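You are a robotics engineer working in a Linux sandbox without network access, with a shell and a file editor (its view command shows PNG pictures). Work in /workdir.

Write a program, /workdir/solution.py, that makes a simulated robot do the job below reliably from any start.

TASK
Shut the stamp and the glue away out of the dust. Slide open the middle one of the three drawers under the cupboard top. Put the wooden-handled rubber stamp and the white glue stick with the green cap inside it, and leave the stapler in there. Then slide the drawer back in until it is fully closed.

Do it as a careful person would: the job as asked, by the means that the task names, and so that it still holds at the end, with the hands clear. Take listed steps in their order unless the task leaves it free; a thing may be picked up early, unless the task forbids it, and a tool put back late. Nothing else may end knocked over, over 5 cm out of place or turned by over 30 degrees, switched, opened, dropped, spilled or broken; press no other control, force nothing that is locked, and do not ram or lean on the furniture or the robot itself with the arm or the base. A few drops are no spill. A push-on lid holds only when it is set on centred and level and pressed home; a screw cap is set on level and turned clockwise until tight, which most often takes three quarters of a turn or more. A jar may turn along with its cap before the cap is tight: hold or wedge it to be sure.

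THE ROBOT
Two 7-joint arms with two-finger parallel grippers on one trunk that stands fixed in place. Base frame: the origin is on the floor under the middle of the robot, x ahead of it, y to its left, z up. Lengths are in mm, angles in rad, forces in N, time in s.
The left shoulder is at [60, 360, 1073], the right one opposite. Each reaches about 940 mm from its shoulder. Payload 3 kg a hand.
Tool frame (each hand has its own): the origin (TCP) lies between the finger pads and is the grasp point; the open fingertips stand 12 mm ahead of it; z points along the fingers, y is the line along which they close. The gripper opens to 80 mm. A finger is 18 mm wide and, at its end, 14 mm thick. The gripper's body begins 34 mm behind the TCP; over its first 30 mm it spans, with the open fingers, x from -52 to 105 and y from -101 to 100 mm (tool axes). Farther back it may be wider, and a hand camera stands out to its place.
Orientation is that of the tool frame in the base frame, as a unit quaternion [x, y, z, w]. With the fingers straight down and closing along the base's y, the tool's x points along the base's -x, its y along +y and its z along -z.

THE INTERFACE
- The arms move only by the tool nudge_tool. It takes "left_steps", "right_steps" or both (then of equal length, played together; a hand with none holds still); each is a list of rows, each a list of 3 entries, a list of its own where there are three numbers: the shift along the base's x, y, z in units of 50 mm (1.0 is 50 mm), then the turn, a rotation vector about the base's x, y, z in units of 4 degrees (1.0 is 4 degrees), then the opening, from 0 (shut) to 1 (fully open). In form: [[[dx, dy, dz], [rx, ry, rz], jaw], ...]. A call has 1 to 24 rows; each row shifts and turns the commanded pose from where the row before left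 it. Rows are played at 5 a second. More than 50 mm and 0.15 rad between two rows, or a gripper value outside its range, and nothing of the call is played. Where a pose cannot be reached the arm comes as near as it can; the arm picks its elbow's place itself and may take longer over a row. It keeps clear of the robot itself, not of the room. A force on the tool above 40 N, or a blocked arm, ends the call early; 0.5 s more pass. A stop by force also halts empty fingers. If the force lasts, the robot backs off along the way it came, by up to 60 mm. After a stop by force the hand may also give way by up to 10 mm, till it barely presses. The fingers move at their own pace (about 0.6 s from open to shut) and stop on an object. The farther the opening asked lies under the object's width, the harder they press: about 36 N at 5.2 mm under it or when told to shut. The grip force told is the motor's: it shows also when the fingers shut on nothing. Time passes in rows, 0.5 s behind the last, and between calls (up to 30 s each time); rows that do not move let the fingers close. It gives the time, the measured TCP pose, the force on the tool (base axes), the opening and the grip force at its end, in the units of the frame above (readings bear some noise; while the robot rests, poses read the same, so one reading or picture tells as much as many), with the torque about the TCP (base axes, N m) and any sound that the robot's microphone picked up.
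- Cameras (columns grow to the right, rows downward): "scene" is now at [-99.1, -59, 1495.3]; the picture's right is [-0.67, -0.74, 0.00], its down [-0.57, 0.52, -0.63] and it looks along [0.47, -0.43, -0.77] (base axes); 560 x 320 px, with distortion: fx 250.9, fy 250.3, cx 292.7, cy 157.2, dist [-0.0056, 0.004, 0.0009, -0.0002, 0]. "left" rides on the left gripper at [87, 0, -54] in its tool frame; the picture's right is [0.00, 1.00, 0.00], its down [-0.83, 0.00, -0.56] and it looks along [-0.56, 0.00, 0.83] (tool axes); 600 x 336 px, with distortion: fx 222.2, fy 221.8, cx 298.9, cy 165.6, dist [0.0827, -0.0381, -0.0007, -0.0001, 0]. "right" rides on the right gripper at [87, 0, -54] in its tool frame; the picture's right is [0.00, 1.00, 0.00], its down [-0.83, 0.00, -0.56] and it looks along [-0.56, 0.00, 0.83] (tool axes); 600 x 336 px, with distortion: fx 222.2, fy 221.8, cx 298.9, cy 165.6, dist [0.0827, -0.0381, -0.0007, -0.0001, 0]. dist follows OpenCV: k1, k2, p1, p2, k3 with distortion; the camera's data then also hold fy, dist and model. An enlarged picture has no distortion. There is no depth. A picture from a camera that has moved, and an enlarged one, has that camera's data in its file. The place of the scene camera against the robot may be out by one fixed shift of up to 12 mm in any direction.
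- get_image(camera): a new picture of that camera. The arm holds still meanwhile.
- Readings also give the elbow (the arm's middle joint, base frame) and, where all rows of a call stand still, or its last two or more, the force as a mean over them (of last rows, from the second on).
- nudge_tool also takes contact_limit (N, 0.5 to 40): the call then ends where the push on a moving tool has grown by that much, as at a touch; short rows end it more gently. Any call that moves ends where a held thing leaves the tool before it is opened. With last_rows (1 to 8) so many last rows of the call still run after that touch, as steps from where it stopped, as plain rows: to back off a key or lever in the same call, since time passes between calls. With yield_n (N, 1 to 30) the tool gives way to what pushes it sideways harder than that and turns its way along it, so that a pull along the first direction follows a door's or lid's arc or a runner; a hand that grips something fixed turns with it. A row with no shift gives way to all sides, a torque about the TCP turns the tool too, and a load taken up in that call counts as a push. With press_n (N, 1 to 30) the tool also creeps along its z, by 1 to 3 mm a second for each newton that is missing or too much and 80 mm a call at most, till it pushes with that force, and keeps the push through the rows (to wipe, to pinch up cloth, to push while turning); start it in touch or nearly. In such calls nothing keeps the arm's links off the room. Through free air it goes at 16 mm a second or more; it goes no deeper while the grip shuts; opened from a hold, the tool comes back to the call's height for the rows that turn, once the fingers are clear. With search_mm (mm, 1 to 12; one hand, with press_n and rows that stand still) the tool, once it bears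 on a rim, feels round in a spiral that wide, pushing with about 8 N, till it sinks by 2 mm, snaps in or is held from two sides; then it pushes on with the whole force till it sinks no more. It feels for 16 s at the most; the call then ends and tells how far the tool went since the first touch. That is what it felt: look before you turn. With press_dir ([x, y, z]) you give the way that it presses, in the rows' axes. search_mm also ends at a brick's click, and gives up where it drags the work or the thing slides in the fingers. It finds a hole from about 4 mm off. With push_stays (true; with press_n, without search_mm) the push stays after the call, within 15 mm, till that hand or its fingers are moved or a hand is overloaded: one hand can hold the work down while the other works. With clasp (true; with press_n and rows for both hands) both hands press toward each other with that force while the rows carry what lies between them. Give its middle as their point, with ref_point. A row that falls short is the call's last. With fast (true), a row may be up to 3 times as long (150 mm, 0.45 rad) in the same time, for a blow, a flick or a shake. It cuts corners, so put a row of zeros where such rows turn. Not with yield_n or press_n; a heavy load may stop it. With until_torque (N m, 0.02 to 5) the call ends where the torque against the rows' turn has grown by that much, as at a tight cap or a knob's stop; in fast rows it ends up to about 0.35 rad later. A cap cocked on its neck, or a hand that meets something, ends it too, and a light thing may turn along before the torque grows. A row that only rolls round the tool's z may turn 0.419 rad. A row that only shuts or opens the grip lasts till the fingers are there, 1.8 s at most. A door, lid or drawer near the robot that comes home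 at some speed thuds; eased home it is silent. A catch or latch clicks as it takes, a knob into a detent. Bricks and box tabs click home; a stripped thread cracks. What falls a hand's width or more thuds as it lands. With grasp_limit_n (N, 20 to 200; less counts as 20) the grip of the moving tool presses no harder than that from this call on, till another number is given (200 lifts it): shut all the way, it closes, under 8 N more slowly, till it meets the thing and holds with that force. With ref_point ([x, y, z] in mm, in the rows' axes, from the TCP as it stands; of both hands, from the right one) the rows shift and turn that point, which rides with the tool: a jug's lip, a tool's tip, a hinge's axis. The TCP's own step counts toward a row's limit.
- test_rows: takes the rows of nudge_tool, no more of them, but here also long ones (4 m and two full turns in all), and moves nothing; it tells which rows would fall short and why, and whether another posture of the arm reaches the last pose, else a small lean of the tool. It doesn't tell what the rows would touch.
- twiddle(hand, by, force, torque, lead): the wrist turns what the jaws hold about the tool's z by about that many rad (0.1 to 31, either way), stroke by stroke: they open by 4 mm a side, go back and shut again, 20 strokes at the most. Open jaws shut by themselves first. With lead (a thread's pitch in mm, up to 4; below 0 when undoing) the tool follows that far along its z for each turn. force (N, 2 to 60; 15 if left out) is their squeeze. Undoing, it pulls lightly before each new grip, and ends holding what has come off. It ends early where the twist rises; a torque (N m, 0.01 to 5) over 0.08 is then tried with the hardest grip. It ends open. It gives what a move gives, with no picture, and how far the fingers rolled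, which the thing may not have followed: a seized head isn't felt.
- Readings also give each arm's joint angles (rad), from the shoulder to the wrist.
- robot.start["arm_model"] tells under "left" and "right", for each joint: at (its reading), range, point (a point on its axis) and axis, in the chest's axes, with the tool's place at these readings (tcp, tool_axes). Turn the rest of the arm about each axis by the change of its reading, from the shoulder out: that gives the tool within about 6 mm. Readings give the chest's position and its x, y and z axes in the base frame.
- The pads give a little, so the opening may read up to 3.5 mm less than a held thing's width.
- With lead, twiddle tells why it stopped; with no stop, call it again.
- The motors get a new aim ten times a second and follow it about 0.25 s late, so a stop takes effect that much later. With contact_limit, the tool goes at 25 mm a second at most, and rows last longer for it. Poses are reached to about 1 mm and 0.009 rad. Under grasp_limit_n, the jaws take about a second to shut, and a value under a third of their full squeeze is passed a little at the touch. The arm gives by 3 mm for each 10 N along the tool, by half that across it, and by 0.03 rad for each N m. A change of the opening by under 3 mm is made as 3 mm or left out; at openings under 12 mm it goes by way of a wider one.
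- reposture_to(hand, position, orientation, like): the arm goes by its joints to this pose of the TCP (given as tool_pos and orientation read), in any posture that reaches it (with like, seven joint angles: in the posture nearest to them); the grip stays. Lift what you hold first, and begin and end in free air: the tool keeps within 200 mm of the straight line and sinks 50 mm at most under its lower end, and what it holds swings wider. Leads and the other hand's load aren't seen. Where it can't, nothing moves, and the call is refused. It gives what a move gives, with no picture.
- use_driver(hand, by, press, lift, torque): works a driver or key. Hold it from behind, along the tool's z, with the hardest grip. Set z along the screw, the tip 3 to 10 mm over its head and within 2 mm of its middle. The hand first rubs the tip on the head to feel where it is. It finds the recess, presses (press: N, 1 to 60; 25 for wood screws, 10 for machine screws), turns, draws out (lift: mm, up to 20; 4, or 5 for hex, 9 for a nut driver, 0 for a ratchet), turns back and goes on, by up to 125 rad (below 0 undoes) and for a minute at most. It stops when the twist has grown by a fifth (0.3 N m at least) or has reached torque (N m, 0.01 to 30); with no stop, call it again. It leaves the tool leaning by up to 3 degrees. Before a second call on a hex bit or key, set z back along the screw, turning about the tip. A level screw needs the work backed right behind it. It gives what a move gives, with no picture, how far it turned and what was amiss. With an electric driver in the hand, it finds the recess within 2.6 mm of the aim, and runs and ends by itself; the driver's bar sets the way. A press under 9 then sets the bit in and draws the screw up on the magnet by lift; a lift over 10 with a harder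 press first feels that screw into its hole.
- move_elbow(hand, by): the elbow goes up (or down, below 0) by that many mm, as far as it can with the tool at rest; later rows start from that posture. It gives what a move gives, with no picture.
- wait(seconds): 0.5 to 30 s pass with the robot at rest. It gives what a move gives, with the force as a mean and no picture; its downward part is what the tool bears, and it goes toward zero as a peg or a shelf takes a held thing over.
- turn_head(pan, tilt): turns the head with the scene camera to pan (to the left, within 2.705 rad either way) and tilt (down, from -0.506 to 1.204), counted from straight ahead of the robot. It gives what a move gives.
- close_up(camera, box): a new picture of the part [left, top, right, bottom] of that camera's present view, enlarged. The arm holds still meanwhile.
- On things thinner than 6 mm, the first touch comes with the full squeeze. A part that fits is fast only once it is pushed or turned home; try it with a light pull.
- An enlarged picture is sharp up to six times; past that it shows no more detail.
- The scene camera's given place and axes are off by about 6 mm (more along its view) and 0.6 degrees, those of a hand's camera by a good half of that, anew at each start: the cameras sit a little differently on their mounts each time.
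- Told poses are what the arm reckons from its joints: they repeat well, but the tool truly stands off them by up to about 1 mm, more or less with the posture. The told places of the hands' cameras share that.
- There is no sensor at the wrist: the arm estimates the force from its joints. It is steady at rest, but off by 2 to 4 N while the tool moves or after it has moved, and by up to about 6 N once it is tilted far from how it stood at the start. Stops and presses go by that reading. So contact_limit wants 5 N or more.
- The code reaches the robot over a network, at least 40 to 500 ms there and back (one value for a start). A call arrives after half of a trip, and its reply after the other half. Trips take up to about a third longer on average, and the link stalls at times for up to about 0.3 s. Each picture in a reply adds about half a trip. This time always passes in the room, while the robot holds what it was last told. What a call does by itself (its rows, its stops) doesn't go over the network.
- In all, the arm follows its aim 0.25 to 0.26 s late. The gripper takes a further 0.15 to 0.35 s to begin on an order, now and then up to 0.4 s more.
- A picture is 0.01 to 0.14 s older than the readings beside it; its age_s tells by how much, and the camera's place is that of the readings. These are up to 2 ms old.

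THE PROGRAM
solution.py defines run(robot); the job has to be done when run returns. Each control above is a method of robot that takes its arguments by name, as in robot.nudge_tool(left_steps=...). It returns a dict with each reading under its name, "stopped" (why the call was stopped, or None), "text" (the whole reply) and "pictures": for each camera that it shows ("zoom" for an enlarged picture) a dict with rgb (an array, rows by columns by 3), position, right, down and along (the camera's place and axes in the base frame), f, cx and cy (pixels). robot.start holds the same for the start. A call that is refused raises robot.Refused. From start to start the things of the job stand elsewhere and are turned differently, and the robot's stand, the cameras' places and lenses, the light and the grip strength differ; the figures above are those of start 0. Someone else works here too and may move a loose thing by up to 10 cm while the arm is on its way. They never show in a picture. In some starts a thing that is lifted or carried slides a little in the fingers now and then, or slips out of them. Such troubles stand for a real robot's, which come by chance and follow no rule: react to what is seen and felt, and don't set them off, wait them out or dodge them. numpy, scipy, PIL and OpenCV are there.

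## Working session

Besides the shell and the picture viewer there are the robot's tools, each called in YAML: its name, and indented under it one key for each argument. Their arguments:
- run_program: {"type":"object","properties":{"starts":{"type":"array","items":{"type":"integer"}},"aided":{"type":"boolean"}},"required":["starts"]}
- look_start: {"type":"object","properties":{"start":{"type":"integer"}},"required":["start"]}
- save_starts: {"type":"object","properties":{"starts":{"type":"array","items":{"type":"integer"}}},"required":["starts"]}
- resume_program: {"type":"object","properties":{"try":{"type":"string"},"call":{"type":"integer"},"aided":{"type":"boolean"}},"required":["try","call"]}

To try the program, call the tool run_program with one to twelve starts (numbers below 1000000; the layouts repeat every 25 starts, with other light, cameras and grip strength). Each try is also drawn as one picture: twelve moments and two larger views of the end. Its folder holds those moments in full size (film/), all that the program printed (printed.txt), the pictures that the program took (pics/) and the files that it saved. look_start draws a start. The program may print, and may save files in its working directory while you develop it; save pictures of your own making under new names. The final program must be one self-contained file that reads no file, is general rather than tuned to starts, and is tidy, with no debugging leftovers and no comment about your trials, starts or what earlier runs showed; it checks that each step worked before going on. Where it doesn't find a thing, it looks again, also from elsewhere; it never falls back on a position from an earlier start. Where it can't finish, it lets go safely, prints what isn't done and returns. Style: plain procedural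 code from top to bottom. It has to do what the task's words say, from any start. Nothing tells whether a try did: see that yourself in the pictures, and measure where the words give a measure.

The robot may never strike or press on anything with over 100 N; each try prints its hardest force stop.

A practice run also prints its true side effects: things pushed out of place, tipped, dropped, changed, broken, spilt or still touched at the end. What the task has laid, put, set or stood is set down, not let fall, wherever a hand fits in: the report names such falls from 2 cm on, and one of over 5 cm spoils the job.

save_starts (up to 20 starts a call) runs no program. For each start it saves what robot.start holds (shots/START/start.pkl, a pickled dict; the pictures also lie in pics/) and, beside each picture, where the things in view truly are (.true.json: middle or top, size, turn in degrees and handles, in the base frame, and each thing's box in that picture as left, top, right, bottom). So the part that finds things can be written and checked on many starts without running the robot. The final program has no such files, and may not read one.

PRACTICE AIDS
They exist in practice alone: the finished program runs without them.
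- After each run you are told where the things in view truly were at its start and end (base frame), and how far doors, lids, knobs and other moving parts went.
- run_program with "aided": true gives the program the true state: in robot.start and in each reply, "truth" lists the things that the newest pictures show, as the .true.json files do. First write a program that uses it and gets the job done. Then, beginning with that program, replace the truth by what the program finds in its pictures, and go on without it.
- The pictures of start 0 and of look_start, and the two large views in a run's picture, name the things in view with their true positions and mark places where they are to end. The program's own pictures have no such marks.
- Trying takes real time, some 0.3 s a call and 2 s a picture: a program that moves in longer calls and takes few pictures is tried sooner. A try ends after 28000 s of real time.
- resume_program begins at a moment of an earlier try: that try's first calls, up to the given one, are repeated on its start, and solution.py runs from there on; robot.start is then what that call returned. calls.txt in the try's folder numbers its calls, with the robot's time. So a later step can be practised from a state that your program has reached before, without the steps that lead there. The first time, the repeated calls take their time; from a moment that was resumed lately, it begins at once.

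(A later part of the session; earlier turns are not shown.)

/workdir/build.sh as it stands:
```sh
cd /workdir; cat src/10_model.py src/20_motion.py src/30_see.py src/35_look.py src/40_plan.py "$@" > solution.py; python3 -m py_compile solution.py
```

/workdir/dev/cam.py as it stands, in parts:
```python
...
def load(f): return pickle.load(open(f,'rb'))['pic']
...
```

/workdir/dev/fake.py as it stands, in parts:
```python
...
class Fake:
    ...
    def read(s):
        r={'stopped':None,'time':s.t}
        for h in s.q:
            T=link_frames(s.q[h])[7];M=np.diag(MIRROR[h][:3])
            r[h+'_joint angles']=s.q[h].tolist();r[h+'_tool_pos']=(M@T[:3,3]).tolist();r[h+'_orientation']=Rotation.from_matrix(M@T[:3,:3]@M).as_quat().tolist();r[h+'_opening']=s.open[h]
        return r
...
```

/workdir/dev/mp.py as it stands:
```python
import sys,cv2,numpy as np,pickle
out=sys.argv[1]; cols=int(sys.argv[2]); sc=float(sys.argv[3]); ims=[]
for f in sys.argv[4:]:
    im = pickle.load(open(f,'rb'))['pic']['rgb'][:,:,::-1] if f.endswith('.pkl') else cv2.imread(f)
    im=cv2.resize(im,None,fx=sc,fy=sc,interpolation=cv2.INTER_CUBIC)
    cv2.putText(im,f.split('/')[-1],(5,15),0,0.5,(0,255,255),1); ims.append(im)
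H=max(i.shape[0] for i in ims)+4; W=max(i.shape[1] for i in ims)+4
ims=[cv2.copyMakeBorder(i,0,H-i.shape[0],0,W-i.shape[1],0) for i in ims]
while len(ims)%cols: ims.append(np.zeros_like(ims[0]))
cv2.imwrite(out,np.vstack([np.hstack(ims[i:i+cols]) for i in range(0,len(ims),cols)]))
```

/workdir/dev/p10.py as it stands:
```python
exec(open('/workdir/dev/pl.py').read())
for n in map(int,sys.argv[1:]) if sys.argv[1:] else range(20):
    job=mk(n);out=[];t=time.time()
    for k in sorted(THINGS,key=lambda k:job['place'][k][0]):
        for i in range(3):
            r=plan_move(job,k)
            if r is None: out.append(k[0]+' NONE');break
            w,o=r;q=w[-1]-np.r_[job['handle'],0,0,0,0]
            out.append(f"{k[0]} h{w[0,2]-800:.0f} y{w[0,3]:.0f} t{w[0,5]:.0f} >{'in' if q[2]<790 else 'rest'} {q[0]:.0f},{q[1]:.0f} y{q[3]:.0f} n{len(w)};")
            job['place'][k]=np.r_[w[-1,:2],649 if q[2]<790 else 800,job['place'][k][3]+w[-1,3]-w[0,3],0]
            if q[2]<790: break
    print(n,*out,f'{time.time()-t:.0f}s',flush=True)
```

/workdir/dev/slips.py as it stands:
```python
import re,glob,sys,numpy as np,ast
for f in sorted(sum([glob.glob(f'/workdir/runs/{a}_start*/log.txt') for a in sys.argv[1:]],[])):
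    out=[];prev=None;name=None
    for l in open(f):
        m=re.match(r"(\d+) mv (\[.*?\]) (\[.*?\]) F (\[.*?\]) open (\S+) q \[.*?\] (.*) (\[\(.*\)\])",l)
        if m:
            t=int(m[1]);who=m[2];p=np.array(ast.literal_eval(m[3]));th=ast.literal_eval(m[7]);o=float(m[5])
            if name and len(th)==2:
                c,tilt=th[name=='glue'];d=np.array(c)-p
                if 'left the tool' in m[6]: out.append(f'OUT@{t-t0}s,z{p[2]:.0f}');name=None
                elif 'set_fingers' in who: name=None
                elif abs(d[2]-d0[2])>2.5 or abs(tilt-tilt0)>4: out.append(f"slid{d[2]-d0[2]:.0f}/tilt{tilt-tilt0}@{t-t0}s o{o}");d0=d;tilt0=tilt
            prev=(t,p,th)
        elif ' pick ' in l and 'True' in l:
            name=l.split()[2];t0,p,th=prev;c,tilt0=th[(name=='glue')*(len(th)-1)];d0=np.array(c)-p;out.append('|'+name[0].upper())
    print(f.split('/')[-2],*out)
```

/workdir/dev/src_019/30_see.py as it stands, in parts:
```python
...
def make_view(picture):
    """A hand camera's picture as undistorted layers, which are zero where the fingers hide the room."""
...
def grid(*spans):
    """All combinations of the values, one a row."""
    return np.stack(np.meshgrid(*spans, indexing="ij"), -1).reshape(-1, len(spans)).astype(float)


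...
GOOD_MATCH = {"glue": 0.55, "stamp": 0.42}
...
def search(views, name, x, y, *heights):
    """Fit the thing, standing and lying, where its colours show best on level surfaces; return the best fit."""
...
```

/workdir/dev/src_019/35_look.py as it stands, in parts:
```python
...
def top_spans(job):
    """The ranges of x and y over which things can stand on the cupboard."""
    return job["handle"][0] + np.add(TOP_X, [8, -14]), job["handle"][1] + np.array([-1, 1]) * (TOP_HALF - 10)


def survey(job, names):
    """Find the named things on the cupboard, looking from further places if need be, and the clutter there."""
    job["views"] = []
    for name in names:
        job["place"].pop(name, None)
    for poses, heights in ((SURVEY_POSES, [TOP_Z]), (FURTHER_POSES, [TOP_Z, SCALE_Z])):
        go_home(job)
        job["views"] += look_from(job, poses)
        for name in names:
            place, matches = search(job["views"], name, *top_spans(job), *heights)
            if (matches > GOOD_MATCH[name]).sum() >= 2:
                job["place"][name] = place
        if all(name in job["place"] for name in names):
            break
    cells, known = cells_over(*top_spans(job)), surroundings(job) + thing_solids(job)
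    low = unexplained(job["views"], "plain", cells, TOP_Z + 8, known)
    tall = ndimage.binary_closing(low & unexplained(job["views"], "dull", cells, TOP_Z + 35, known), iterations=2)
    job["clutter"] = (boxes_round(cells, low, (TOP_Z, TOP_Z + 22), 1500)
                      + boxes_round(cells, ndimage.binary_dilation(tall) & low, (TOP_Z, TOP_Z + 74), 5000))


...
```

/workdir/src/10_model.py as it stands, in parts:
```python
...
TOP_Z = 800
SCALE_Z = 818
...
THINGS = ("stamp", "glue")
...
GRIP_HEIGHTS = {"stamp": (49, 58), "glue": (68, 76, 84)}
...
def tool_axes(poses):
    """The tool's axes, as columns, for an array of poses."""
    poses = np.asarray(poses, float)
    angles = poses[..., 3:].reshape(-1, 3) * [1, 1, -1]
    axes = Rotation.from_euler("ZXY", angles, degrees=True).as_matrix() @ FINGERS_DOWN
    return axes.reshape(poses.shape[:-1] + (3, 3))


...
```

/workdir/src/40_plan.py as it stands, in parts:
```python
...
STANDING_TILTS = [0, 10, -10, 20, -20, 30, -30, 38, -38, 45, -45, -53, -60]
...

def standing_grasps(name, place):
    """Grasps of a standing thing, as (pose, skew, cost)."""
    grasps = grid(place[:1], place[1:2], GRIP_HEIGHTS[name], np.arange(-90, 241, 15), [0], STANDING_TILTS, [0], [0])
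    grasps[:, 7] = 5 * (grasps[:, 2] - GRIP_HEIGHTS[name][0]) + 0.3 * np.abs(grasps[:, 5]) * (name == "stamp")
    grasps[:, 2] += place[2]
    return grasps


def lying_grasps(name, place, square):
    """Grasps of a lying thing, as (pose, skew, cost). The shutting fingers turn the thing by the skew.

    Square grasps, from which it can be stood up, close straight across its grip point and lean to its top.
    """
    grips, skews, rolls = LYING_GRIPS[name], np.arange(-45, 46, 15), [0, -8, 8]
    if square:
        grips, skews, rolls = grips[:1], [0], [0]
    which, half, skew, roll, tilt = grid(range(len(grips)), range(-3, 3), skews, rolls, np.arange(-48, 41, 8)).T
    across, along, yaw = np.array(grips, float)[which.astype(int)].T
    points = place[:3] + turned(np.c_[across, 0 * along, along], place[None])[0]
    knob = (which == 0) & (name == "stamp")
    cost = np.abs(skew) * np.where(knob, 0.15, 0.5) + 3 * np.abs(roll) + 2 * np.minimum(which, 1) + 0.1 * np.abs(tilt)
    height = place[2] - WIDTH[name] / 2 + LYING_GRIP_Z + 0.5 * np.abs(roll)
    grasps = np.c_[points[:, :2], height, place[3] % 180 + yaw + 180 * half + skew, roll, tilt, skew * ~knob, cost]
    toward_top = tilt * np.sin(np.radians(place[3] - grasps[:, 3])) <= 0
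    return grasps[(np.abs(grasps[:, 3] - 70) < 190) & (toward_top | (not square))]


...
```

```bash
cd /workdir && python3 - <<'E'
p='src/40_plan.py';s=open(p).read()
old=s[s.index('def standing_grasps'):s.index('def lying_grasps')]
new='''def standing_grasps(name, place):
    """Grasps of a standing thing, as (pose, skew, cost). A leaning hand goes lower to get under the stamp's knob."""
    grasps = grid(place[:1], place[1:2], GRIP_HEIGHTS[name], np.arange(-90, 241, 15), [0], STANDING_TILTS, [0], [0])
    lower = np.minimum((grasps[:, 5] / 20) ** 2, 5) * (name == "stamp")
    grasps[:, 7] = 5 * (grasps[:, 2] - GRIP_HEIGHTS[name][0]) + 2 * lower
    grasps[:, 2] += place[2] - lower
    return grasps


'''
s=s.replace(old,new)
open(p,'w').write(s)
E
export OMP_NUM_THREADS=1; python3 dev/p10.py 2 12 17; cat > dev/fp.py <<'E'
# false-positive levels of the survey search for a thing that is not on the top
exec(open('/workdir/dev/pl.py').read())
NAMES={'stamp':'rubber stamp','glue':'glue stick'}
def view_of(d):
    v=make_view(d['pic']);v['pose']=d['pose'];v['eye']+=tool_axes(d['pose'])@d['err'];return v
for r in sys.argv[1:]:
    fs=sorted(glob.glob(r+'/*_survey.pkl'));groups=[]
    for f in fs:
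        i=int(f.split('/')[-1][:3])
        if groups and groups[-1][-1][0]==i-1: groups[-1].append((i,f))
        else: groups.append([(i,f)])
    for g in groups:
        ds=[pickle.load(open(f,'rb')) for _,f in g]
        for k in THINGS:
            if k in ds[0]['place'] and ds[0]['place'][k][2]<750:
                p,m=search([view_of(d) for d in ds],k,*top_spans(ds[0]),TOP_Z,SCALE_Z);print(r,k,(p[:2]-ds[0]['handle']).round(),*[f'{a:.2f}' for a in m],flush=True)
E
(python3 dev/fp.py runs/016_start{27,28,35,36,37,38} runs/017_start27 > /tmp/a.txt &  python3 dev/fp.py runs/016_start{39,40,41,42,43,44} runs/015* runs/017_start44 > /tmp/b.txt; wait); cat /tmp/a.txt /tmp/b.txt
```

```text
2 g h68 y15 t10 >in -101,58 y75 n4; s h53 y210 t-45 >rest 198,80 y90 n4; s h49 y165 t0 >in -101,-58 y90 n4; 4s
12 g h68 y15 t0 >in -101,-58 y90 n4; s h45 y-15 t38 >rest 298,0 y-30 n4; s h49 y-45 t0 >in -101,58 y-90 n4; 6s
17 g h68 y-75 t10 >in -101,58 y75 n4; s h44 y195 t-45 >rest 258,-100 y150 n4; s h49 y30 t0 >in -101,-58 y90 n4; 4s
runs/016_start27 stamp [30. 30.] -0.04 0.00 0.30 0.26
runs/016_start28 glue [  27. -343.] -0.03 0.00 -0.01 0.14
runs/016_start35 stamp [38. 33.] -0.10 0.00 0.44 0.28
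runs/016_start36 glue [  34. -324.] 0.06 0.00 0.00 0.00
runs/016_start37 glue [ 40. 168.] 0.08 0.00 0.06 -0.00
runs/016_start37 glue [ 36. 174.] 0.10 0.00 0.05 -0.00
runs/016_start38 glue [  21. -343.] -0.03 0.00 -0.00 0.16
runs/017_start27 glue [ 42. 158.] 0.08 0.00 0.05 0.00
runs/017_start27 glue [ 32. 151.] 0.05 0.00 0.06 0.03
runs/016_start39 stamp [30. 33.] -0.03 0.00 0.30 0.11
runs/016_start40 glue [  32. -366.] -0.00 0.00 0.16
runs/016_start41 glue [  25. -362.] -0.01 0.00 -0.02 0.16
runs/016_start42 glue [  46. -323.] 0.03 0.00 0.00 0.00
runs/016_start42 glue [  31. -355.] -0.02 0.00 -0.04 0.15
runs/016_start43 glue [  45. -365.] 0.06 0.00 0.00 0.00
runs/016_start44 stamp [27. 26.] 0.04 0.00 0.36 0.20
runs/016_start44 stamp [34. 36.] -0.05 0.00 0.41 0.22
runs/016_start44 stamp [30. 33.] 0.02 0.00 0.38 0.29
runs/016_start44 stamp [36. 37.] -0.03 0.00 0.45 0.20
runs/015_start0 glue [  35. -365.] -0.00 0.00 0.00 0.15
runs/015_start1 stamp [38. 31.] -0.11 0.00 0.36 0.18
runs/015_start9 stamp [26. 21.] -0.02 0.00 0.38 0.21
runs/017_start44 glue [  27. -346.] -0.02 0.00 -0.02 0.15
runs/017_start44 glue [ 26. 260.] 0.05 0.00 0.00 0.00
runs/017_start44 glue [  64. -368.] 0.05 0.00 0.00 0.02 0.04 0.00 0.00 0.00
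```

```bash
cd /workdir && python3 - <<'E'
p='src/35_look.py';s=open(p).read()
s=s.replace('''            if (matches > GOOD_MATCH[name]).sum() >= 2:
''','''            if (matches > GOOD_MATCH[name]).sum() >= 2 or (matches > 0.7 * GOOD_MATCH[name]).sum() >= 3:
''')
open(p,'w').write(s)
E
export OMP_NUM_THREADS=1; (python3 dev/smoke.py 0 1 2 3 4 5 6 7 8 9 > /tmp/a.txt &  python3 dev/smoke.py 10 11 12 13 14 15 16 17 18 19 > /tmp/b.txt; wait); cat /tmp/a.txt /tmp/b.txt; sh build.sh dev/hooks.py
```

```text
0 g>in/0 s>in/0 sim 193 cpu 7
1 s>in/0 g>in/0 sim 185 cpu 6
2 g>in/0 s>top/0 s>in/0 sim 219 cpu 7
3 g>in/0 s>in/0 sim 192 cpu 6
4 s>in/0 g>in/0 sim 182 cpu 7
5 s>in/0 g>in/0 sim 184 cpu 6
6 g>in/0 s>in/0 sim 183 cpu 8
7 s>in/0 g>in/0 sim 200 cpu 6
8 s>in/0 g>in/0 sim 189 cpu 7
9 s>in/0 g>in/0 sim 181 cpu 8
10 s>in/0 g>in/0 sim 196 cpu 5
11 g>in/0 s>in/0 sim 187 cpu 8
12 g>in/0 s>top/0 s>in/0 sim 210 cpu 9
13 g>in/0 s>in/0 sim 183 cpu 7
14 s>in/0 g>in/0 sim 187 cpu 7
15 x g>in/0 x s>in/0 sim 151 cpu 4
16 g>in/0 s>in/0 sim 196 cpu 7
17 g>in/0 s>top/0 s>in/0 sim 222 cpu 8
18 g>in/0 s>in/0 sim 191 cpu 5
19 g>in/0 s>in/0 sim 194 cpu 9
```

run_program:
  starts: [2,4,27,42,44,12,15,11]
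  aided: true

```text
start 2: the program ran to its end; ended at 342 s after 152 calls; force stops 0; side effects: none; picture: runs/020_start2/film.png
truly, at the start (base frame, mm): middle cupboard drawer middle [761.0, -245.0, 685.0], slid to 0.0 (shut 0.0, open 290.0); rubber stamp middle [930.0, -108.0, 839.0], turned -148.0 degrees; glue stick middle [881.0, -237.0, 848.0], turned -34.0 degrees; parcel scale middle [707.0, -20.0, 809.0], turned -90.0 degrees; parcel scale tare button middle [621.0, -75.0, 819.0], slid to -0.0 (shut 0.0, open 2.0); tape dispenser middle [690.0, -270.0, 836.0], turned -90.0 degrees; owl pouch middle [777.0, 286.0, 759.0], its own corners [[664.0, 368.0, 762.0], [659.0, 222.0, 766.0], [699.0, 197.0, 761.0], [964.0, 281.0, 762.0]], 98% lying open; ink pad middle [950.0, 30.0, 807.0], turned -90.0 degrees; left cupboard drawer middle [759.0, -12.0, 685.0], slid to 0.0 (shut 0.0, open 290.0)
truly, at the end (base frame, mm): middle cupboard drawer middle [761.0, -245.0, 685.0], slid to -0.0 (shut 0.0, open 290.0); rubber stamp middle [755.0, -303.0, 688.0], turned -163.0 degrees; glue stick middle [754.0, -188.0, 697.0], turned 25.0 degrees; parcel scale tare button middle [621.0, -75.0, 819.0], slid to -0.0 (shut 0.0, open 2.0); tape dispenser middle [690.0, -270.0, 836.0], turned -90.0 degrees; parcel scale middle [707.0, -20.0, 809.0], turned -90.0 degrees
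truly, parts that move: middle cupboard drawer slides from 0 (shut) to 290 (open) mm: 0 at the start, 0 to 277.9 on the way, -0 at the end; parcel scale tare button slides from 0 (shut) to 2 (open) mm: -0 at the start, -0 to -0 on the way, -0 at the end; left cupboard drawer slides from 0 (shut) to 290 (open) mm: 0 at the start, 0 to 0 on the way, 0 at the end; right cupboard drawer slides from 0 (shut) to 290 (open) mm: 0 at the start, 0 to 0 on the way, 0 at the end; left cupboard door turns from 0 (shut) to 90 (open) degrees: 0 at the start, 0 to 0 on the way, 0 at the end; right cupboard door turns from 0 (shut) to 90 (open) degrees: 0 at the start, 0 to 0 on the way, 0 at the end; stapler arm turns from 0 (shut) to 9 (open) degrees: -0 at the start, -0 to -0 on the way, -0 at the end; desk lamp switch slides from 0 (shut) to 2 (open) mm: -0 at the start, -0 to -0 on the way, -0 at the end
G in-0; S rest+2; S in-1; shut True 0.3 t 338

start 4: the program ran to its end; ended at 280 s after 125 calls; force stops 0; side effects: none; picture: runs/020_start4/film.png
truly, at the start (base frame, mm): middle cupboard drawer middle [711.0, -195.0, 685.0], slid to 0.0 (shut 0.0, open 290.0); rubber stamp middle [703.0, -46.0, 839.0], turned -134.0 degrees; glue stick middle [775.0, -23.0, 848.0], turned 41.0 degrees; parcel scale tare button middle [604.0, 54.0, 819.0], slid to -0.0 (shut 0.0, open 2.0); tape dispenser middle [640.0, -220.0, 836.0], turned -90.0 degrees; parcel scale middle [690.0, 109.0, 809.0], turned -90.0 degrees
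truly, at the end (base frame, mm): middle cupboard drawer middle [711.0, -195.0, 685.0], slid to 0.1 (shut 0.0, open 290.0); rubber stamp middle [706.0, -250.0, 688.0], turned 167.0 degrees; glue stick middle [704.0, -136.0, 697.0], turned 41.0 degrees; tape dispenser middle [640.0, -220.0, 836.0], turned -90.0 degrees; parcel scale tare button middle [604.0, 54.0, 819.0], slid to -0.0 (shut 0.0, open 2.0)
truly, parts that move: middle cupboard drawer slides from 0 (shut) to 290 (open) mm: 0 at the start, 0 to 278 on the way, 0.1 at the end; parcel scale tare button slides from 0 (shut) to 2 (open) mm: -0 at the start, -0 to -0 on the way, -0 at the end; left cupboard drawer slides from 0 (shut) to 290 (open) mm: 0 at the start, 0 to 0 on the way, 0 at the end; right cupboard drawer slides from 0 (shut) to 290 (open) mm: 0 at the start, 0 to 0 on the way, 0 at the end; left cupboard door turns from 0 (shut) to 90 (open) degrees: 0 at the start, 0 to 0 on the way, 0 at the end; right cupboard door turns from 0 (shut) to 90 (open) degrees: 0 at the start, 0 to 0 on the way, 0 at the end; stapler arm turns from 0 (shut) to 9 (open) degrees: -0 at the start, -0 to -0 on the way, -0 at the end; desk lamp switch slides from 0 (shut) to 2 (open) mm: -0 at the start, -0 to -0 on the way, -0 at the end
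S in+1; G in+0; shut True 0.4 t 276

start 27: the program ran to its end; ended at 314 s after 130 calls; force stops 0; side effects: none; picture: runs/020_start27/film.png
truly, at the start (base frame, mm): middle cupboard drawer middle [761.0, -245.0, 685.0], slid to 0.0 (shut 0.0, open 290.0); rubber stamp middle [930.0, -108.0, 839.0], turned -148.0 degrees; glue stick middle [881.0, -237.0, 848.0], turned -34.0 degrees; parcel scale tare button middle [621.0, -75.0, 819.0], slid to -0.0 (shut 0.0, open 2.0); parcel scale middle [707.0, -20.0, 809.0], turned -90.0 degrees; tape dispenser middle [690.0, -270.0, 836.0], turned -90.0 degrees; desk lamp middle [831.0, -500.0, 1028.0], turned -90.0 degrees; left cupboard drawer middle [759.0, -11.0, 685.0], slid to 0.0 (shut 0.0, open 290.0); right cupboard drawer middle [759.0, -479.0, 685.0], slid to 0.0 (shut 0.0, open 290.0)
truly, at the end (base frame, mm): middle cupboard drawer middle [761.0, -245.0, 685.0], slid to -0.0 (shut 0.0, open 290.0); rubber stamp middle [849.0, -2.0, 816.0], turned 168.0 degrees; parcel scale tare button middle [621.0, -75.0, 819.0], slid to -0.0 (shut 0.0, open 2.0); tape dispenser middle [690.0, -270.0, 836.0], turned -90.0 degrees; parcel scale middle [707.0, -20.0, 809.0], turned -90.0 degrees
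truly, parts that move: middle cupboard drawer slides from 0 (shut) to 290 (open) mm: 0 at the start, 0 to 278.1 on the way, -0 at the end; parcel scale tare button slides from 0 (shut) to 2 (open) mm: -0 at the start, -0 to -0 on the way, -0 at the end; left cupboard drawer slides from 0 (shut) to 290 (open) mm: 0 at the start, 0 to 0 on the way, 0 at the end; right cupboard drawer slides from 0 (shut) to 290 (open) mm: 0 at the start, 0 to 0 on the way, 0 at the end; left cupboard door turns from 0 (shut) to 90 (open) degrees: 0 at the start, 0 to 0 on the way, 0 at the end; right cupboard door turns from 0 (shut) to 90 (open) degrees: 0 at the start, 0 to 0 on the way, 0 at the end; stapler arm turns from 0 (shut) to 9 (open) degrees: -0 at the start, -0 to -0 on the way, -0 at the end; desk lamp switch slides from 0 (shut) to 2 (open) mm: -0 at the start, -0 to -0 on the way, -0 at the end
G in-0; S   STOP 202.3 ['drive', 'rise', 'move_thing'] [929.6, -108.9, 964.5] stopped in row 8 (right hand): the held thing left the tool; the commanded pose is now the measured one
  SOUND 293.6 ['drive', 'slide_by_handle', 'shut_drawer'] ['heard: thud']
shut True 0.6 t 310
Not done: the stamp was not seen in the drawer.

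start 42: the program ran to its end; ended at 349 s after 153 calls; force stops 0; side effects: none; picture: runs/020_start42/film.png
truly, at the start (base frame, mm): middle cupboard drawer middle [761.0, -245.0, 685.0], slid to 0.0 (shut 0.0, open 290.0); rubber stamp middle [918.0, -75.0, 839.0], turned 140.0 degrees; glue stick middle [772.0, -370.0, 848.0], turned -95.0 degrees; parcel scale tare button middle [654.0, -122.0, 819.0], slid to -0.0 (shut 0.0, open 2.0); parcel scale middle [740.0, -67.0, 809.0], turned -90.0 degrees; tape dispenser middle [690.0, -270.0, 836.0], turned -90.0 degrees; left cupboard drawer middle [759.0, -11.0, 685.0], slid to 0.0 (shut 0.0, open 290.0); ink pad middle [950.0, 30.0, 807.0], turned -90.0 degrees
truly, at the end (base frame, mm): middle cupboard drawer middle [761.0, -245.0, 685.0], slid to 0.0 (shut 0.0, open 290.0); rubber stamp middle [754.0, -302.0, 688.0], turned -173.0 degrees; glue stick middle [755.0, -189.0, 697.0], turned 55.0 degrees; parcel scale tare button middle [654.0, -122.0, 819.0], slid to -0.0 (shut 0.0, open 2.0); tape dispenser middle [690.0, -270.0, 836.0], turned -90.0 degrees; parcel scale middle [740.0, -67.0, 809.0], turned -90.0 degrees
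truly, parts that move: middle cupboard drawer slides from 0 (shut) to 290 (open) mm: 0 at the start, 0 to 279.6 on the way, 0 at the end; parcel scale tare button slides from 0 (shut) to 2 (open) mm: -0 at the start, -0 to -0 on the way, -0 at the end; left cupboard drawer slides from 0 (shut) to 290 (open) mm: 0 at the start, 0 to 0 on the way, 0 at the end; right cupboard drawer slides from 0 (shut) to 290 (open) mm: 0 at the start, 0 to 0 on the way, 0 at the end; left cupboard door turns from 0 (shut) to 90 (open) degrees: 0 at the start, 0 to 0 on the way, 0 at the end; right cupboard door turns from 0 (shut) to 90 (open) degrees: 0 at the start, 0 to 0 on the way, 0 at the end; stapler arm turns from 0 (shut) to 9 (open) degrees: -0 at the start, -0 to -0 on the way, -0 at the end; desk lamp switch slides from 0 (shut) to 2 (open) mm: -0 at the start, -0 to -0 on the way, -0 at the end
G in-1; S rest+0; S in+0; shut True 0.6 t 346

start 44: the program ran to its end; ended at 332 s after 148 calls; force stops 0; side effects: none; picture: runs/020_start44/film.png
truly, at the start (base frame, mm): middle cupboard drawer middle [711.0, -145.0, 685.0], slid to 0.0 (shut 0.0, open 290.0); rubber stamp middle [797.0, -161.0, 839.0], turned -92.0 degrees; glue stick middle [745.0, -101.0, 848.0], turned 65.0 degrees; parcel scale tare button middle [639.0, 25.0, 819.0], slid to -0.0 (shut 0.0, open 2.0); parcel scale middle [725.0, 80.0, 809.0], turned -90.0 degrees; tape dispenser middle [640.0, -170.0, 836.0], turned -90.0 degrees; left cupboard drawer middle [709.0, 89.0, 685.0], slid to 0.0 (shut 0.0, open 290.0); ink pad middle [900.0, 130.0, 807.0], turned -90.0 degrees; desk lamp middle [781.0, -400.0, 1028.0], turned -90.0 degrees; owl pouch middle [727.0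, 386.0, 759.0], its own corners [[614.0, 468.0, 762.0], [609.0, 322.0, 766.0], [649.0, 297.0, 761.0], [914.0, 381.0, 762.0]], 98% lying open; right cupboard drawer middle [709.0, -379.0, 685.0], slid to 0.0 (shut 0.0, open 290.0); desk lamp switch middle [853.0, -447.0, 822.0], slid to -0.0 (shut 0.0, open 2.0)
truly, at the end (base frame, mm): middle cupboard drawer middle [711.0, -145.0, 685.0], slid to -0.0 (shut 0.0, open 290.0); rubber stamp middle [717.0, -89.0, 688.0], turned -92.0 degrees; glue stick middle [703.0, -205.0, 697.0], turned 13.0 degrees; tape dispenser middle [640.0, -170.0, 836.0], turned -90.0 degrees; parcel scale tare button middle [639.0, 25.0, 819.0], slid to -0.0 (shut 0.0, open 2.0)
truly, parts that move: middle cupboard drawer slides from 0 (shut) to 290 (open) mm: 0 at the start, 0 to 277 on the way, -0 at the end; parcel scale tare button slides from 0 (shut) to 2 (open) mm: -0 at the start, -0 to -0 on the way, -0 at the end; left cupboard drawer slides from 0 (shut) to 290 (open) mm: 0 at the start, 0 to 0 on the way, 0 at the end; right cupboard drawer slides from 0 (shut) to 290 (open) mm: 0 at the start, 0 to 0 on the way, 0 at the end; desk lamp switch slides from 0 (shut) to 2 (open) mm: -0 at the start, -0 to -0 on the way, -0 at the end; left cupboard door turns from 0 (shut) to 90 (open) degrees: 0 at the start, 0 to 0 on the way, 0 at the end; right cupboard door turns from 0 (shut) to 90 (open) degrees: 0 at the start, 0 to 0 on the way, 0 at the end; stapler arm turns from 0 (shut) to 9 (open) degrees: -0 at the start, -0 to -0 on the way, -0 at the end
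G   STOP 117.8 ['drive', 'rise', 'move_thing'] [744.4, -102.2, 975.7] stopped in row 8 (right hand): the held thing left the tool; the commanded pose is now the measured one
G in-1; S in+0;   SOUND 313.6 ['drive', 'slide_by_handle', 'shut_drawer'] ['heard: thud']
shut True 0.4 t 328

start 12: the program ran to its end; ended at 328 s after 148 calls; force stops 0; side effects: none; picture: runs/020_start12/film.png
truly, at the start (base frame, mm): middle cupboard drawer middle [711.0, -295.0, 685.0], slid to 0.0 (shut 0.0, open 290.0); rubber stamp middle [936.0, -251.0, 839.0], turned 68.0 degrees; glue stick middle [719.0, -262.0, 848.0], turned 68.0 degrees; parcel scale tare button middle [552.0, -125.0, 819.0], slid to -0.0 (shut 0.0, open 2.0); parcel scale middle [638.0, -70.0, 809.0], turned -90.0 degrees; tape dispenser middle [640.0, -320.0, 836.0], turned -90.0 degrees; left cupboard drawer middle [709.0, -61.0, 685.0], slid to 0.0 (shut 0.0, open 290.0)
truly, at the end (base frame, mm): middle cupboard drawer middle [711.0, -295.0, 685.0], slid to 0.0 (shut 0.0, open 290.0); rubber stamp middle [702.0, -237.0, 688.0], turned 23.0 degrees; glue stick middle [701.0, -353.0, 697.0], turned 143.0 degrees; parcel scale tare button middle [552.0, -125.0, 819.0], slid to -0.0 (shut 0.0, open 2.0); tape dispenser middle [640.0, -320.0, 836.0], turned -90.0 degrees; parcel scale middle [638.0, -70.0, 809.0], turned -90.0 degrees
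truly, parts that move: middle cupboard drawer slides from 0 (shut) to 290 (open) mm: 0 at the start, 0 to 276.1 on the way, 0 at the end; parcel scale tare button slides from 0 (shut) to 2 (open) mm: -0 at the start, -0 to -0 on the way, -0 at the end; left cupboard drawer slides from 0 (shut) to 290 (open) mm: 0 at the start, 0 to 0 on the way, 0 at the end; right cupboard drawer slides from 0 (shut) to 290 (open) mm: 0 at the start, 0 to 0 on the way, 0 at the end; left cupboard door turns from 0 (shut) to 90 (open) degrees: 0 at the start, 0 to 0 on the way, 0 at the end; right cupboard door turns from 0 (shut) to 90 (open) degrees: 0 at the start, 0 to 0 on the way, 0 at the end; stapler arm turns from 0 (shut) to 9 (open) degrees: -0 at the start, -0 to -0 on the way, -0 at the end; desk lamp switch slides from 0 (shut) to 2 (open) mm: -0 at the start, -0 to -0 on the way, -0 at the end
G in-1; S rest-1; S in-1;   SOUND 308.9 ['drive', 'slide_by_handle', 'shut_drawer'] ['heard: thud']
shut True 0.1 t 324

start 15: the program ran to its end; ended at 263 s after 101 calls; force stops 0; side effects: none; picture: runs/020_start15/film.png
truly, at the start (base frame, mm): middle cupboard drawer middle [861.0, -245.0, 685.0], slid to 0.0 (shut 0.0, open 290.0); rubber stamp middle [902.0, -256.0, 839.0], turned -72.0 degrees; glue stick middle [768.0, -153.0, 848.0], turned -109.0 degrees; parcel scale tare button middle [754.0, -12.0, 819.0], slid to -0.0 (shut 0.0, open 2.0); parcel scale middle [840.0, 43.0, 809.0], turned -90.0 degrees; tape dispenser middle [790.0, -270.0, 836.0], turned -90.0 degrees
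truly, at the end (base frame, mm): middle cupboard drawer middle [861.0, -245.0, 685.0], slid to -0.0 (shut 0.0, open 290.0); rubber stamp middle [853.0, -187.0, 688.0], turned 33.0 degrees; glue stick middle [854.0, -302.0, 697.0], turned -123.0 degrees; tape dispenser middle [790.0, -270.0, 836.0], turned -90.0 degrees; parcel scale tare button middle [754.0, -12.0, 819.0], slid to -0.0 (shut 0.0, open 2.0)
truly, parts that move: middle cupboard drawer slides from 0 (shut) to 290 (open) mm: 0 at the start, 0 to 276.1 on the way, -0 at the end; parcel scale tare button slides from 0 (shut) to 2 (open) mm: -0 at the start, -0 to -0 on the way, -0 at the end; left cupboard drawer slides from 0 (shut) to 290 (open) mm: 0 at the start, 0 to 0 on the way, 0 at the end; right cupboard drawer slides from 0 (shut) to 290 (open) mm: 0 at the start, 0 to 0 on the way, 0 at the end; left cupboard door turns from 0 (shut) to 90 (open) degrees: 0 at the start, 0 to 0 on the way, 0 at the end; right cupboard door turns from 0 (shut) to 90 (open) degrees: 0 at the start, 0 to 0 on the way, 0 at the end; stapler arm turns from 0 (shut) to 9 (open) degrees: -0 at the start, -0 to -0 on the way, -0 at the end; desk lamp switch slides from 0 (shut) to 2 (open) mm: -0 at the start, -0 to -0 on the way, -0 at the end
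G in-0; S in-0;   SOUND 242.8 ['drive', 'slide_by_handle', 'shut_drawer'] ['heard: thud']
shut True 0.3 t 257

start 11: the program ran to its end; ended at 365 s after 179 calls; force stops 0; side effects: none; picture: runs/020_start11/film.png
truly, at the start (base frame, mm): middle cupboard drawer middle [711.0, -195.0, 685.0], slid to 0.0 (shut 0.0, open 290.0); rubber stamp middle [806.0, -167.0, 839.0], turned 80.0 degrees; glue stick middle [777.0, -282.0, 848.0], turned -53.0 degrees; parcel scale tare button middle [650.0, -25.0, 819.0], slid to -0.0 (shut 0.0, open 2.0); parcel scale middle [736.0, 30.0, 809.0], turned -90.0 degrees; tape dispenser middle [640.0, -220.0, 836.0], turned -90.0 degrees; left cupboard drawer middle [709.0, 39.0, 685.0], slid to 0.0 (shut 0.0, open 290.0); desk lamp middle [781.0, -450.0, 1028.0], turned -90.0 degrees
truly, at the end (base frame, mm): middle cupboard drawer middle [711.0, -195.0, 685.0], slid to -0.0 (shut 0.0, open 290.0); glue stick middle [705.0, -254.0, 697.0], turned -39.0 degrees; tape dispenser middle [640.0, -220.0, 836.0], turned -90.0 degrees; parcel scale tare button middle [650.0, -25.0, 819.0], slid to -0.0 (shut 0.0, open 2.0)
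truly, parts that move: middle cupboard drawer slides from 0 (shut) to 290 (open) mm: 0 at the start, 0 to 278.1 on the way, -0 at the end; parcel scale tare button slides from 0 (shut) to 2 (open) mm: -0 at the start, -0 to -0 on the way, -0 at the end; left cupboard drawer slides from 0 (shut) to 290 (open) mm: 0 at the start, 0 to 0 on the way, 0 at the end; right cupboard drawer slides from 0 (shut) to 290 (open) mm: 0 at the start, 0 to 0 on the way, 0 at the end; left cupboard door turns from 0 (shut) to 90 (open) degrees: 0 at the start, 0 to 0 on the way, 0 at the end; right cupboard door turns from 0 (shut) to 90 (open) degrees: 0 at the start, 0 to 0 on the way, 0 at the end; stapler arm turns from 0 (shut) to 9 (open) degrees: -0 at the start, -0 to -0 on the way, -0 at the end; desk lamp switch slides from 0 (shut) to 2 (open) mm: -0 at the start, -0 to -0 on the way, -0 at the end
G in+2; S in-0;   SOUND 346.6 ['drive', 'slide_by_handle', 'shut_drawer'] ['heard: thud']
shut True 0.4 t 362
Not done: the stamp was not seen in the drawer.
```

```bash
cd /workdir && grep -v ' mv ' runs/020_start11/log.txt | cut -c1-170 | grep -v still_there | tail -16; echo; grep -v ' mv ' runs/020_start27/log.txt | cut -c1-200 | grep -v still_there | tail -10; python3 dev/slips.py 020; ls runs/020_start11 | grep drawer; python3 dev/mp.py dev/a.png 2 1.3 $(ls runs/020_start11/*look_in_drawer.pkl | tail -4)
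```

```text
177 search survey stamp [ 801.7 -168.2  800.   257.     0. ] 0.40 0.56 0.15 0.27 err [-4.3 -1.2  0. ] -3 tilt 0
191 search survey stamp [ 802.5 -169.4  800.    76.     0. ] 0.47 0.52 0.10 0.23 0.15 0.31 0.24 0.09 err [-3.5 -2.4  0. ] -4 tilt 0
191 clutter 8 [214.  228.5 811.  112.5  90.   11.    0. ] [114.  -24.  811.   82.5  37.5  11.   90. ] [366.5 276.  811.   57.5  40.   11.   90. ]
198 plan stamp ([803.0, -169.0, 849.0, 150.0, 0.0, -10.0], [427.0, -139.0, 698.0, -90.0, 0.0, -10.0], 4, 76)
208 still stamp True err [-3.5 -2.   0. ] -3 tilt 0
211 still stamp True err [-2.7 -2.   0. ] -3 tilt 0
216 pick stamp True 27.7
236 down True -0.2
251 search look_in_drawer stamp [ 499.3 -109.4  664.   177.    90. ] 0.01 0.33 err [ 72.4  62.5 -24. ] -23 tilt 0
251 stapler [ 429.7 -198.1    0. ] [437.0, -195.0, 665.0]
265 search survey stamp [555.7  32.2 815.  279.   90. ] 0.10 0.00 0.06 0.00 err [ 88.2 159.1 127. ] 79 tilt 0
279 search survey stamp [558.1  38.2 815.  265.   90. ] 0.10 0.00 0.02 0.00 0.03 0.08 0.09 0.00 err [ 90.3 174.6 127. ] 65 tilt 0
279 clutter 8 [214.  226.  811.  112.5  92.5  11.    0. ] [114.  -24.  811.   82.5  37.5  11.   90. ] [366.5 276.  811.   57.5  40.   11.   90. ]
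290 search look_in_drawer stamp [ 492.1 -107.8  664.   176.    90. ] 0.02 0.32 err [ 65.9  64.1 -24. ] -24 tilt 0
290 stapler [ 429.7 -195.6    0. ] [437.0, -195.0, 665.0]
362 measure True [ 527.6 -196.7] 0.42

174 search survey stamp [ 929.2 -110.2  800.   213.     0. ] 0.77 0.76 0.67 0.74 err [-0.8 -2.2  0. ] 1 tilt 0
174 clutter 4 [139.  228.5 811.  107.5  90.   11.    0. ] [114.  -21.5 811.   80.   37.5  11.  -90. ] [366.5 273.5 811.   60.   40.   11.  -90. ] [111.5 -21.5 837.   80.   35.   37.   90. ]
180 plan stamp ([929.0, -110.0, 853.0, 210.0, 0.0, -45.0], [837.0, -226.0, 853.0, 210.0, 0.0, -45.0], 4, 76)
190 still stamp True err [-1.2 -2.2  0. ] 0 tilt 0
194 still stamp True err [-1.2 -0.2  0. ] -4 tilt 0
200 pick stamp True 29.6
229 search survey stamp [858.6  34.2 815.  347.   90. ] 0.55 0.65 0.35 0.23 err [ 0.8 -1.8 -1. ] -1 tilt 89
229 clutter 4 [139.  228.5 811.  107.5  90.   11.    0. ] [111.5 -21.5 811.   80.   35.   11.  -90. ] [366.5 273.5 811.   60.   40.   11.   90. ] [111.5 -21.5 837.   80.   35.   37.   90. ]
234 plan stamp None
310 measure True [ 579.1 -246. ] 0.62
020_start11 |G |S
020_start12 |G |S |S
020_start15 |G |S
020_start2 |G |S |S
020_start27 |G |S OUT@2s,z964
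020_start4 |S |G
020_start42 |G |S |S
020_start44 |G OUT@2s,z976 |G |S
001_find_drawers.pkl
002_find_drawers.pkl
003_measure_drawer.pkl
004_look_in_drawer.pkl
005_look_in_drawer.pkl
014_look_in_drawer.pkl
015_look_in_drawer.pkl
018_look_in_drawer.pkl
019_look_in_drawer.pkl
030_look_in_drawer.pkl
031_look_in_drawer.pkl
040_look_in_drawer.pkl
041_look_in_drawer.pkl
042_measure_drawer.pkl
```

View /workdir/dev/a.png

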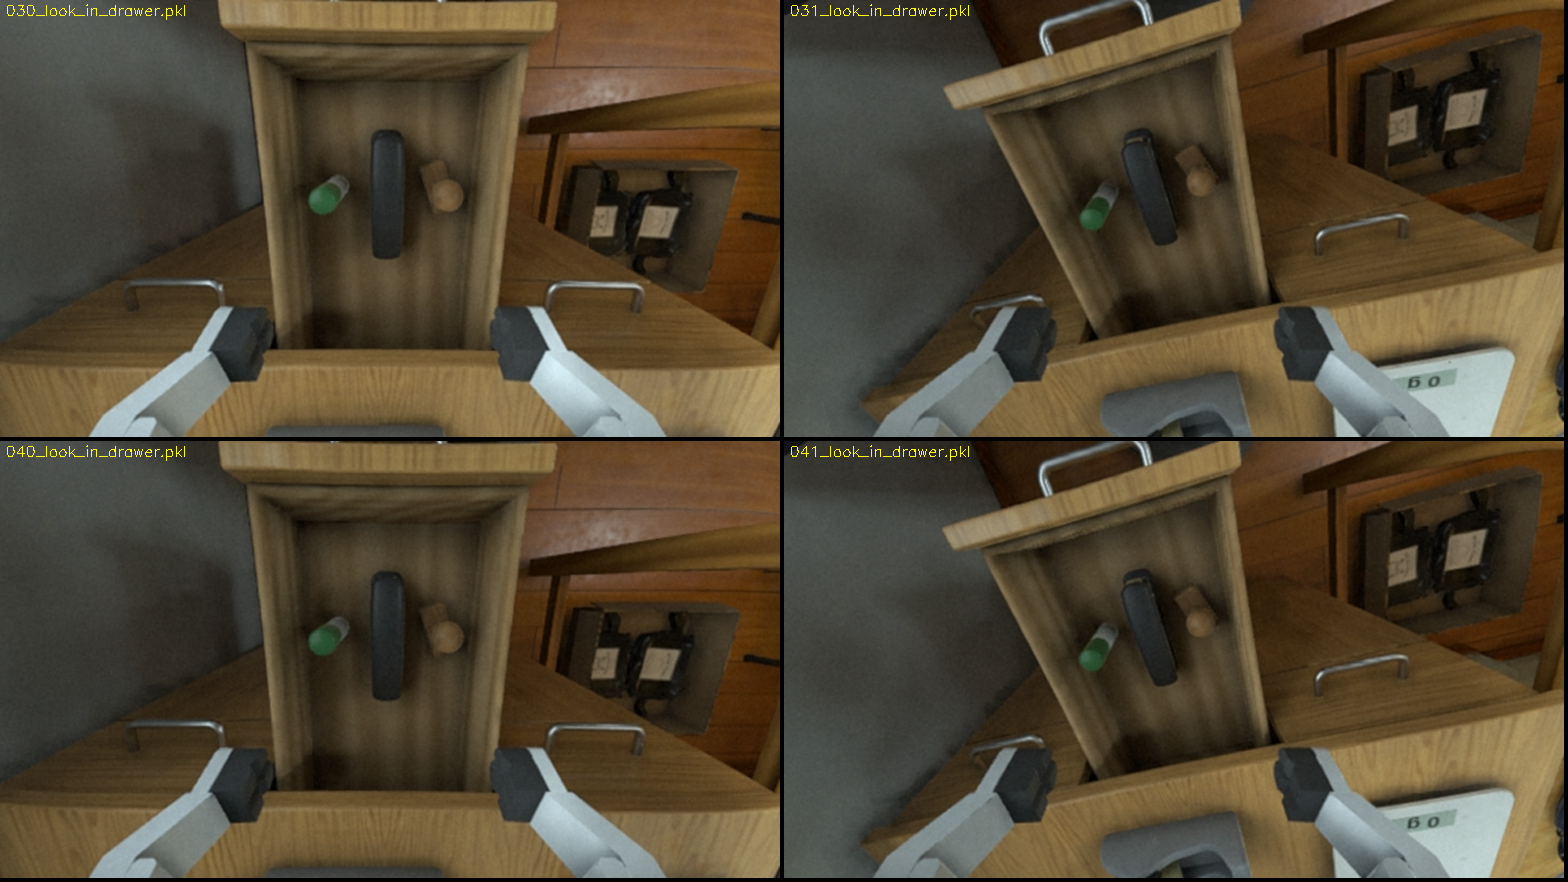

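```bash
cd /workdir && cat > dev/lay.py <<'E'
exec(open('/workdir/dev/pl.py').read())
rows=[]
for f in sys.argv[2:]:
    d=pickle.load(open(f,'rb'));v=make_view(d['pic']);im=d['pic']['rgb'][:,:,::-1]
    rows.append(np.hstack([im]+[cv2.cvtColor(np.uint8(v[l]*127+128),cv2.COLOR_GRAY2BGR) for l in sys.argv[1].split(',')]))
cv2.imwrite('/workdir/dev/a.png',np.vstack(rows))
E
ls runs/020_start11 | grep survey | tr '\n' ' '; grep clutter runs/020_start*/log.txt | awk -F'[' '{print $1, NF-1}'; python3 dev/lay.py beech,dull runs/020_start11/030_look_in_drawer.pkl runs/020_start11/02[0-2]_survey.pkl
```

```text
006_survey.pkl 007_survey.pkl 008_survey.pkl 009_survey.pkl 010_survey.pkl 011_survey.pkl 012_survey.pkl 013_survey.pkl 020_survey.pkl 021_survey.pkl 022_survey.pkl 023_survey.pkl 024_survey.pkl 025_survey.pkl 026_survey.pkl 027_survey.pkl 032_survey.pkl 033_survey.pkl 034_survey.pkl 035_survey.pkl 036_survey.pkl 037_survey.pkl 038_survey.pkl 039_survey.pkl runs/020_start11/log.txt:105 clutter 8  3
runs/020_start11/log.txt:191 clutter 8  3
runs/020_start11/log.txt:279 clutter 8  3
runs/020_start12/log.txt:94 clutter 4  4
runs/020_start12/log.txt:155 clutter 4  4
runs/020_start12/log.txt:203 clutter 4  4
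runs/020_start15/log.txt:75 clutter 3  4
runs/020_start15/log.txt:145 clutter 3  4
runs/020_start2/log.txt:93 clutter 4  4
runs/020_start2/log.txt:157 clutter 4  4
runs/020_start2/log.txt:216 clutter 4  4
runs/020_start27/log.txt:104 clutter 4  4
runs/020_start27/log.txt:174 clutter 4  4
runs/020_start27/log.txt:229 clutter 4  4
runs/020_start4/log.txt:90 clutter 4  4
runs/020_start4/log.txt:156 clutter 4  4
runs/020_start42/log.txt:100 clutter 4  4
runs/020_start42/log.txt:165 clutter 4  4
runs/020_start42/log.txt:225 clutter 4  4
runs/020_start44/log.txt:92 clutter 4  4
runs/020_start44/log.txt:139 clutter 4  4
runs/020_start44/log.txt:207 clutter 4  4
```

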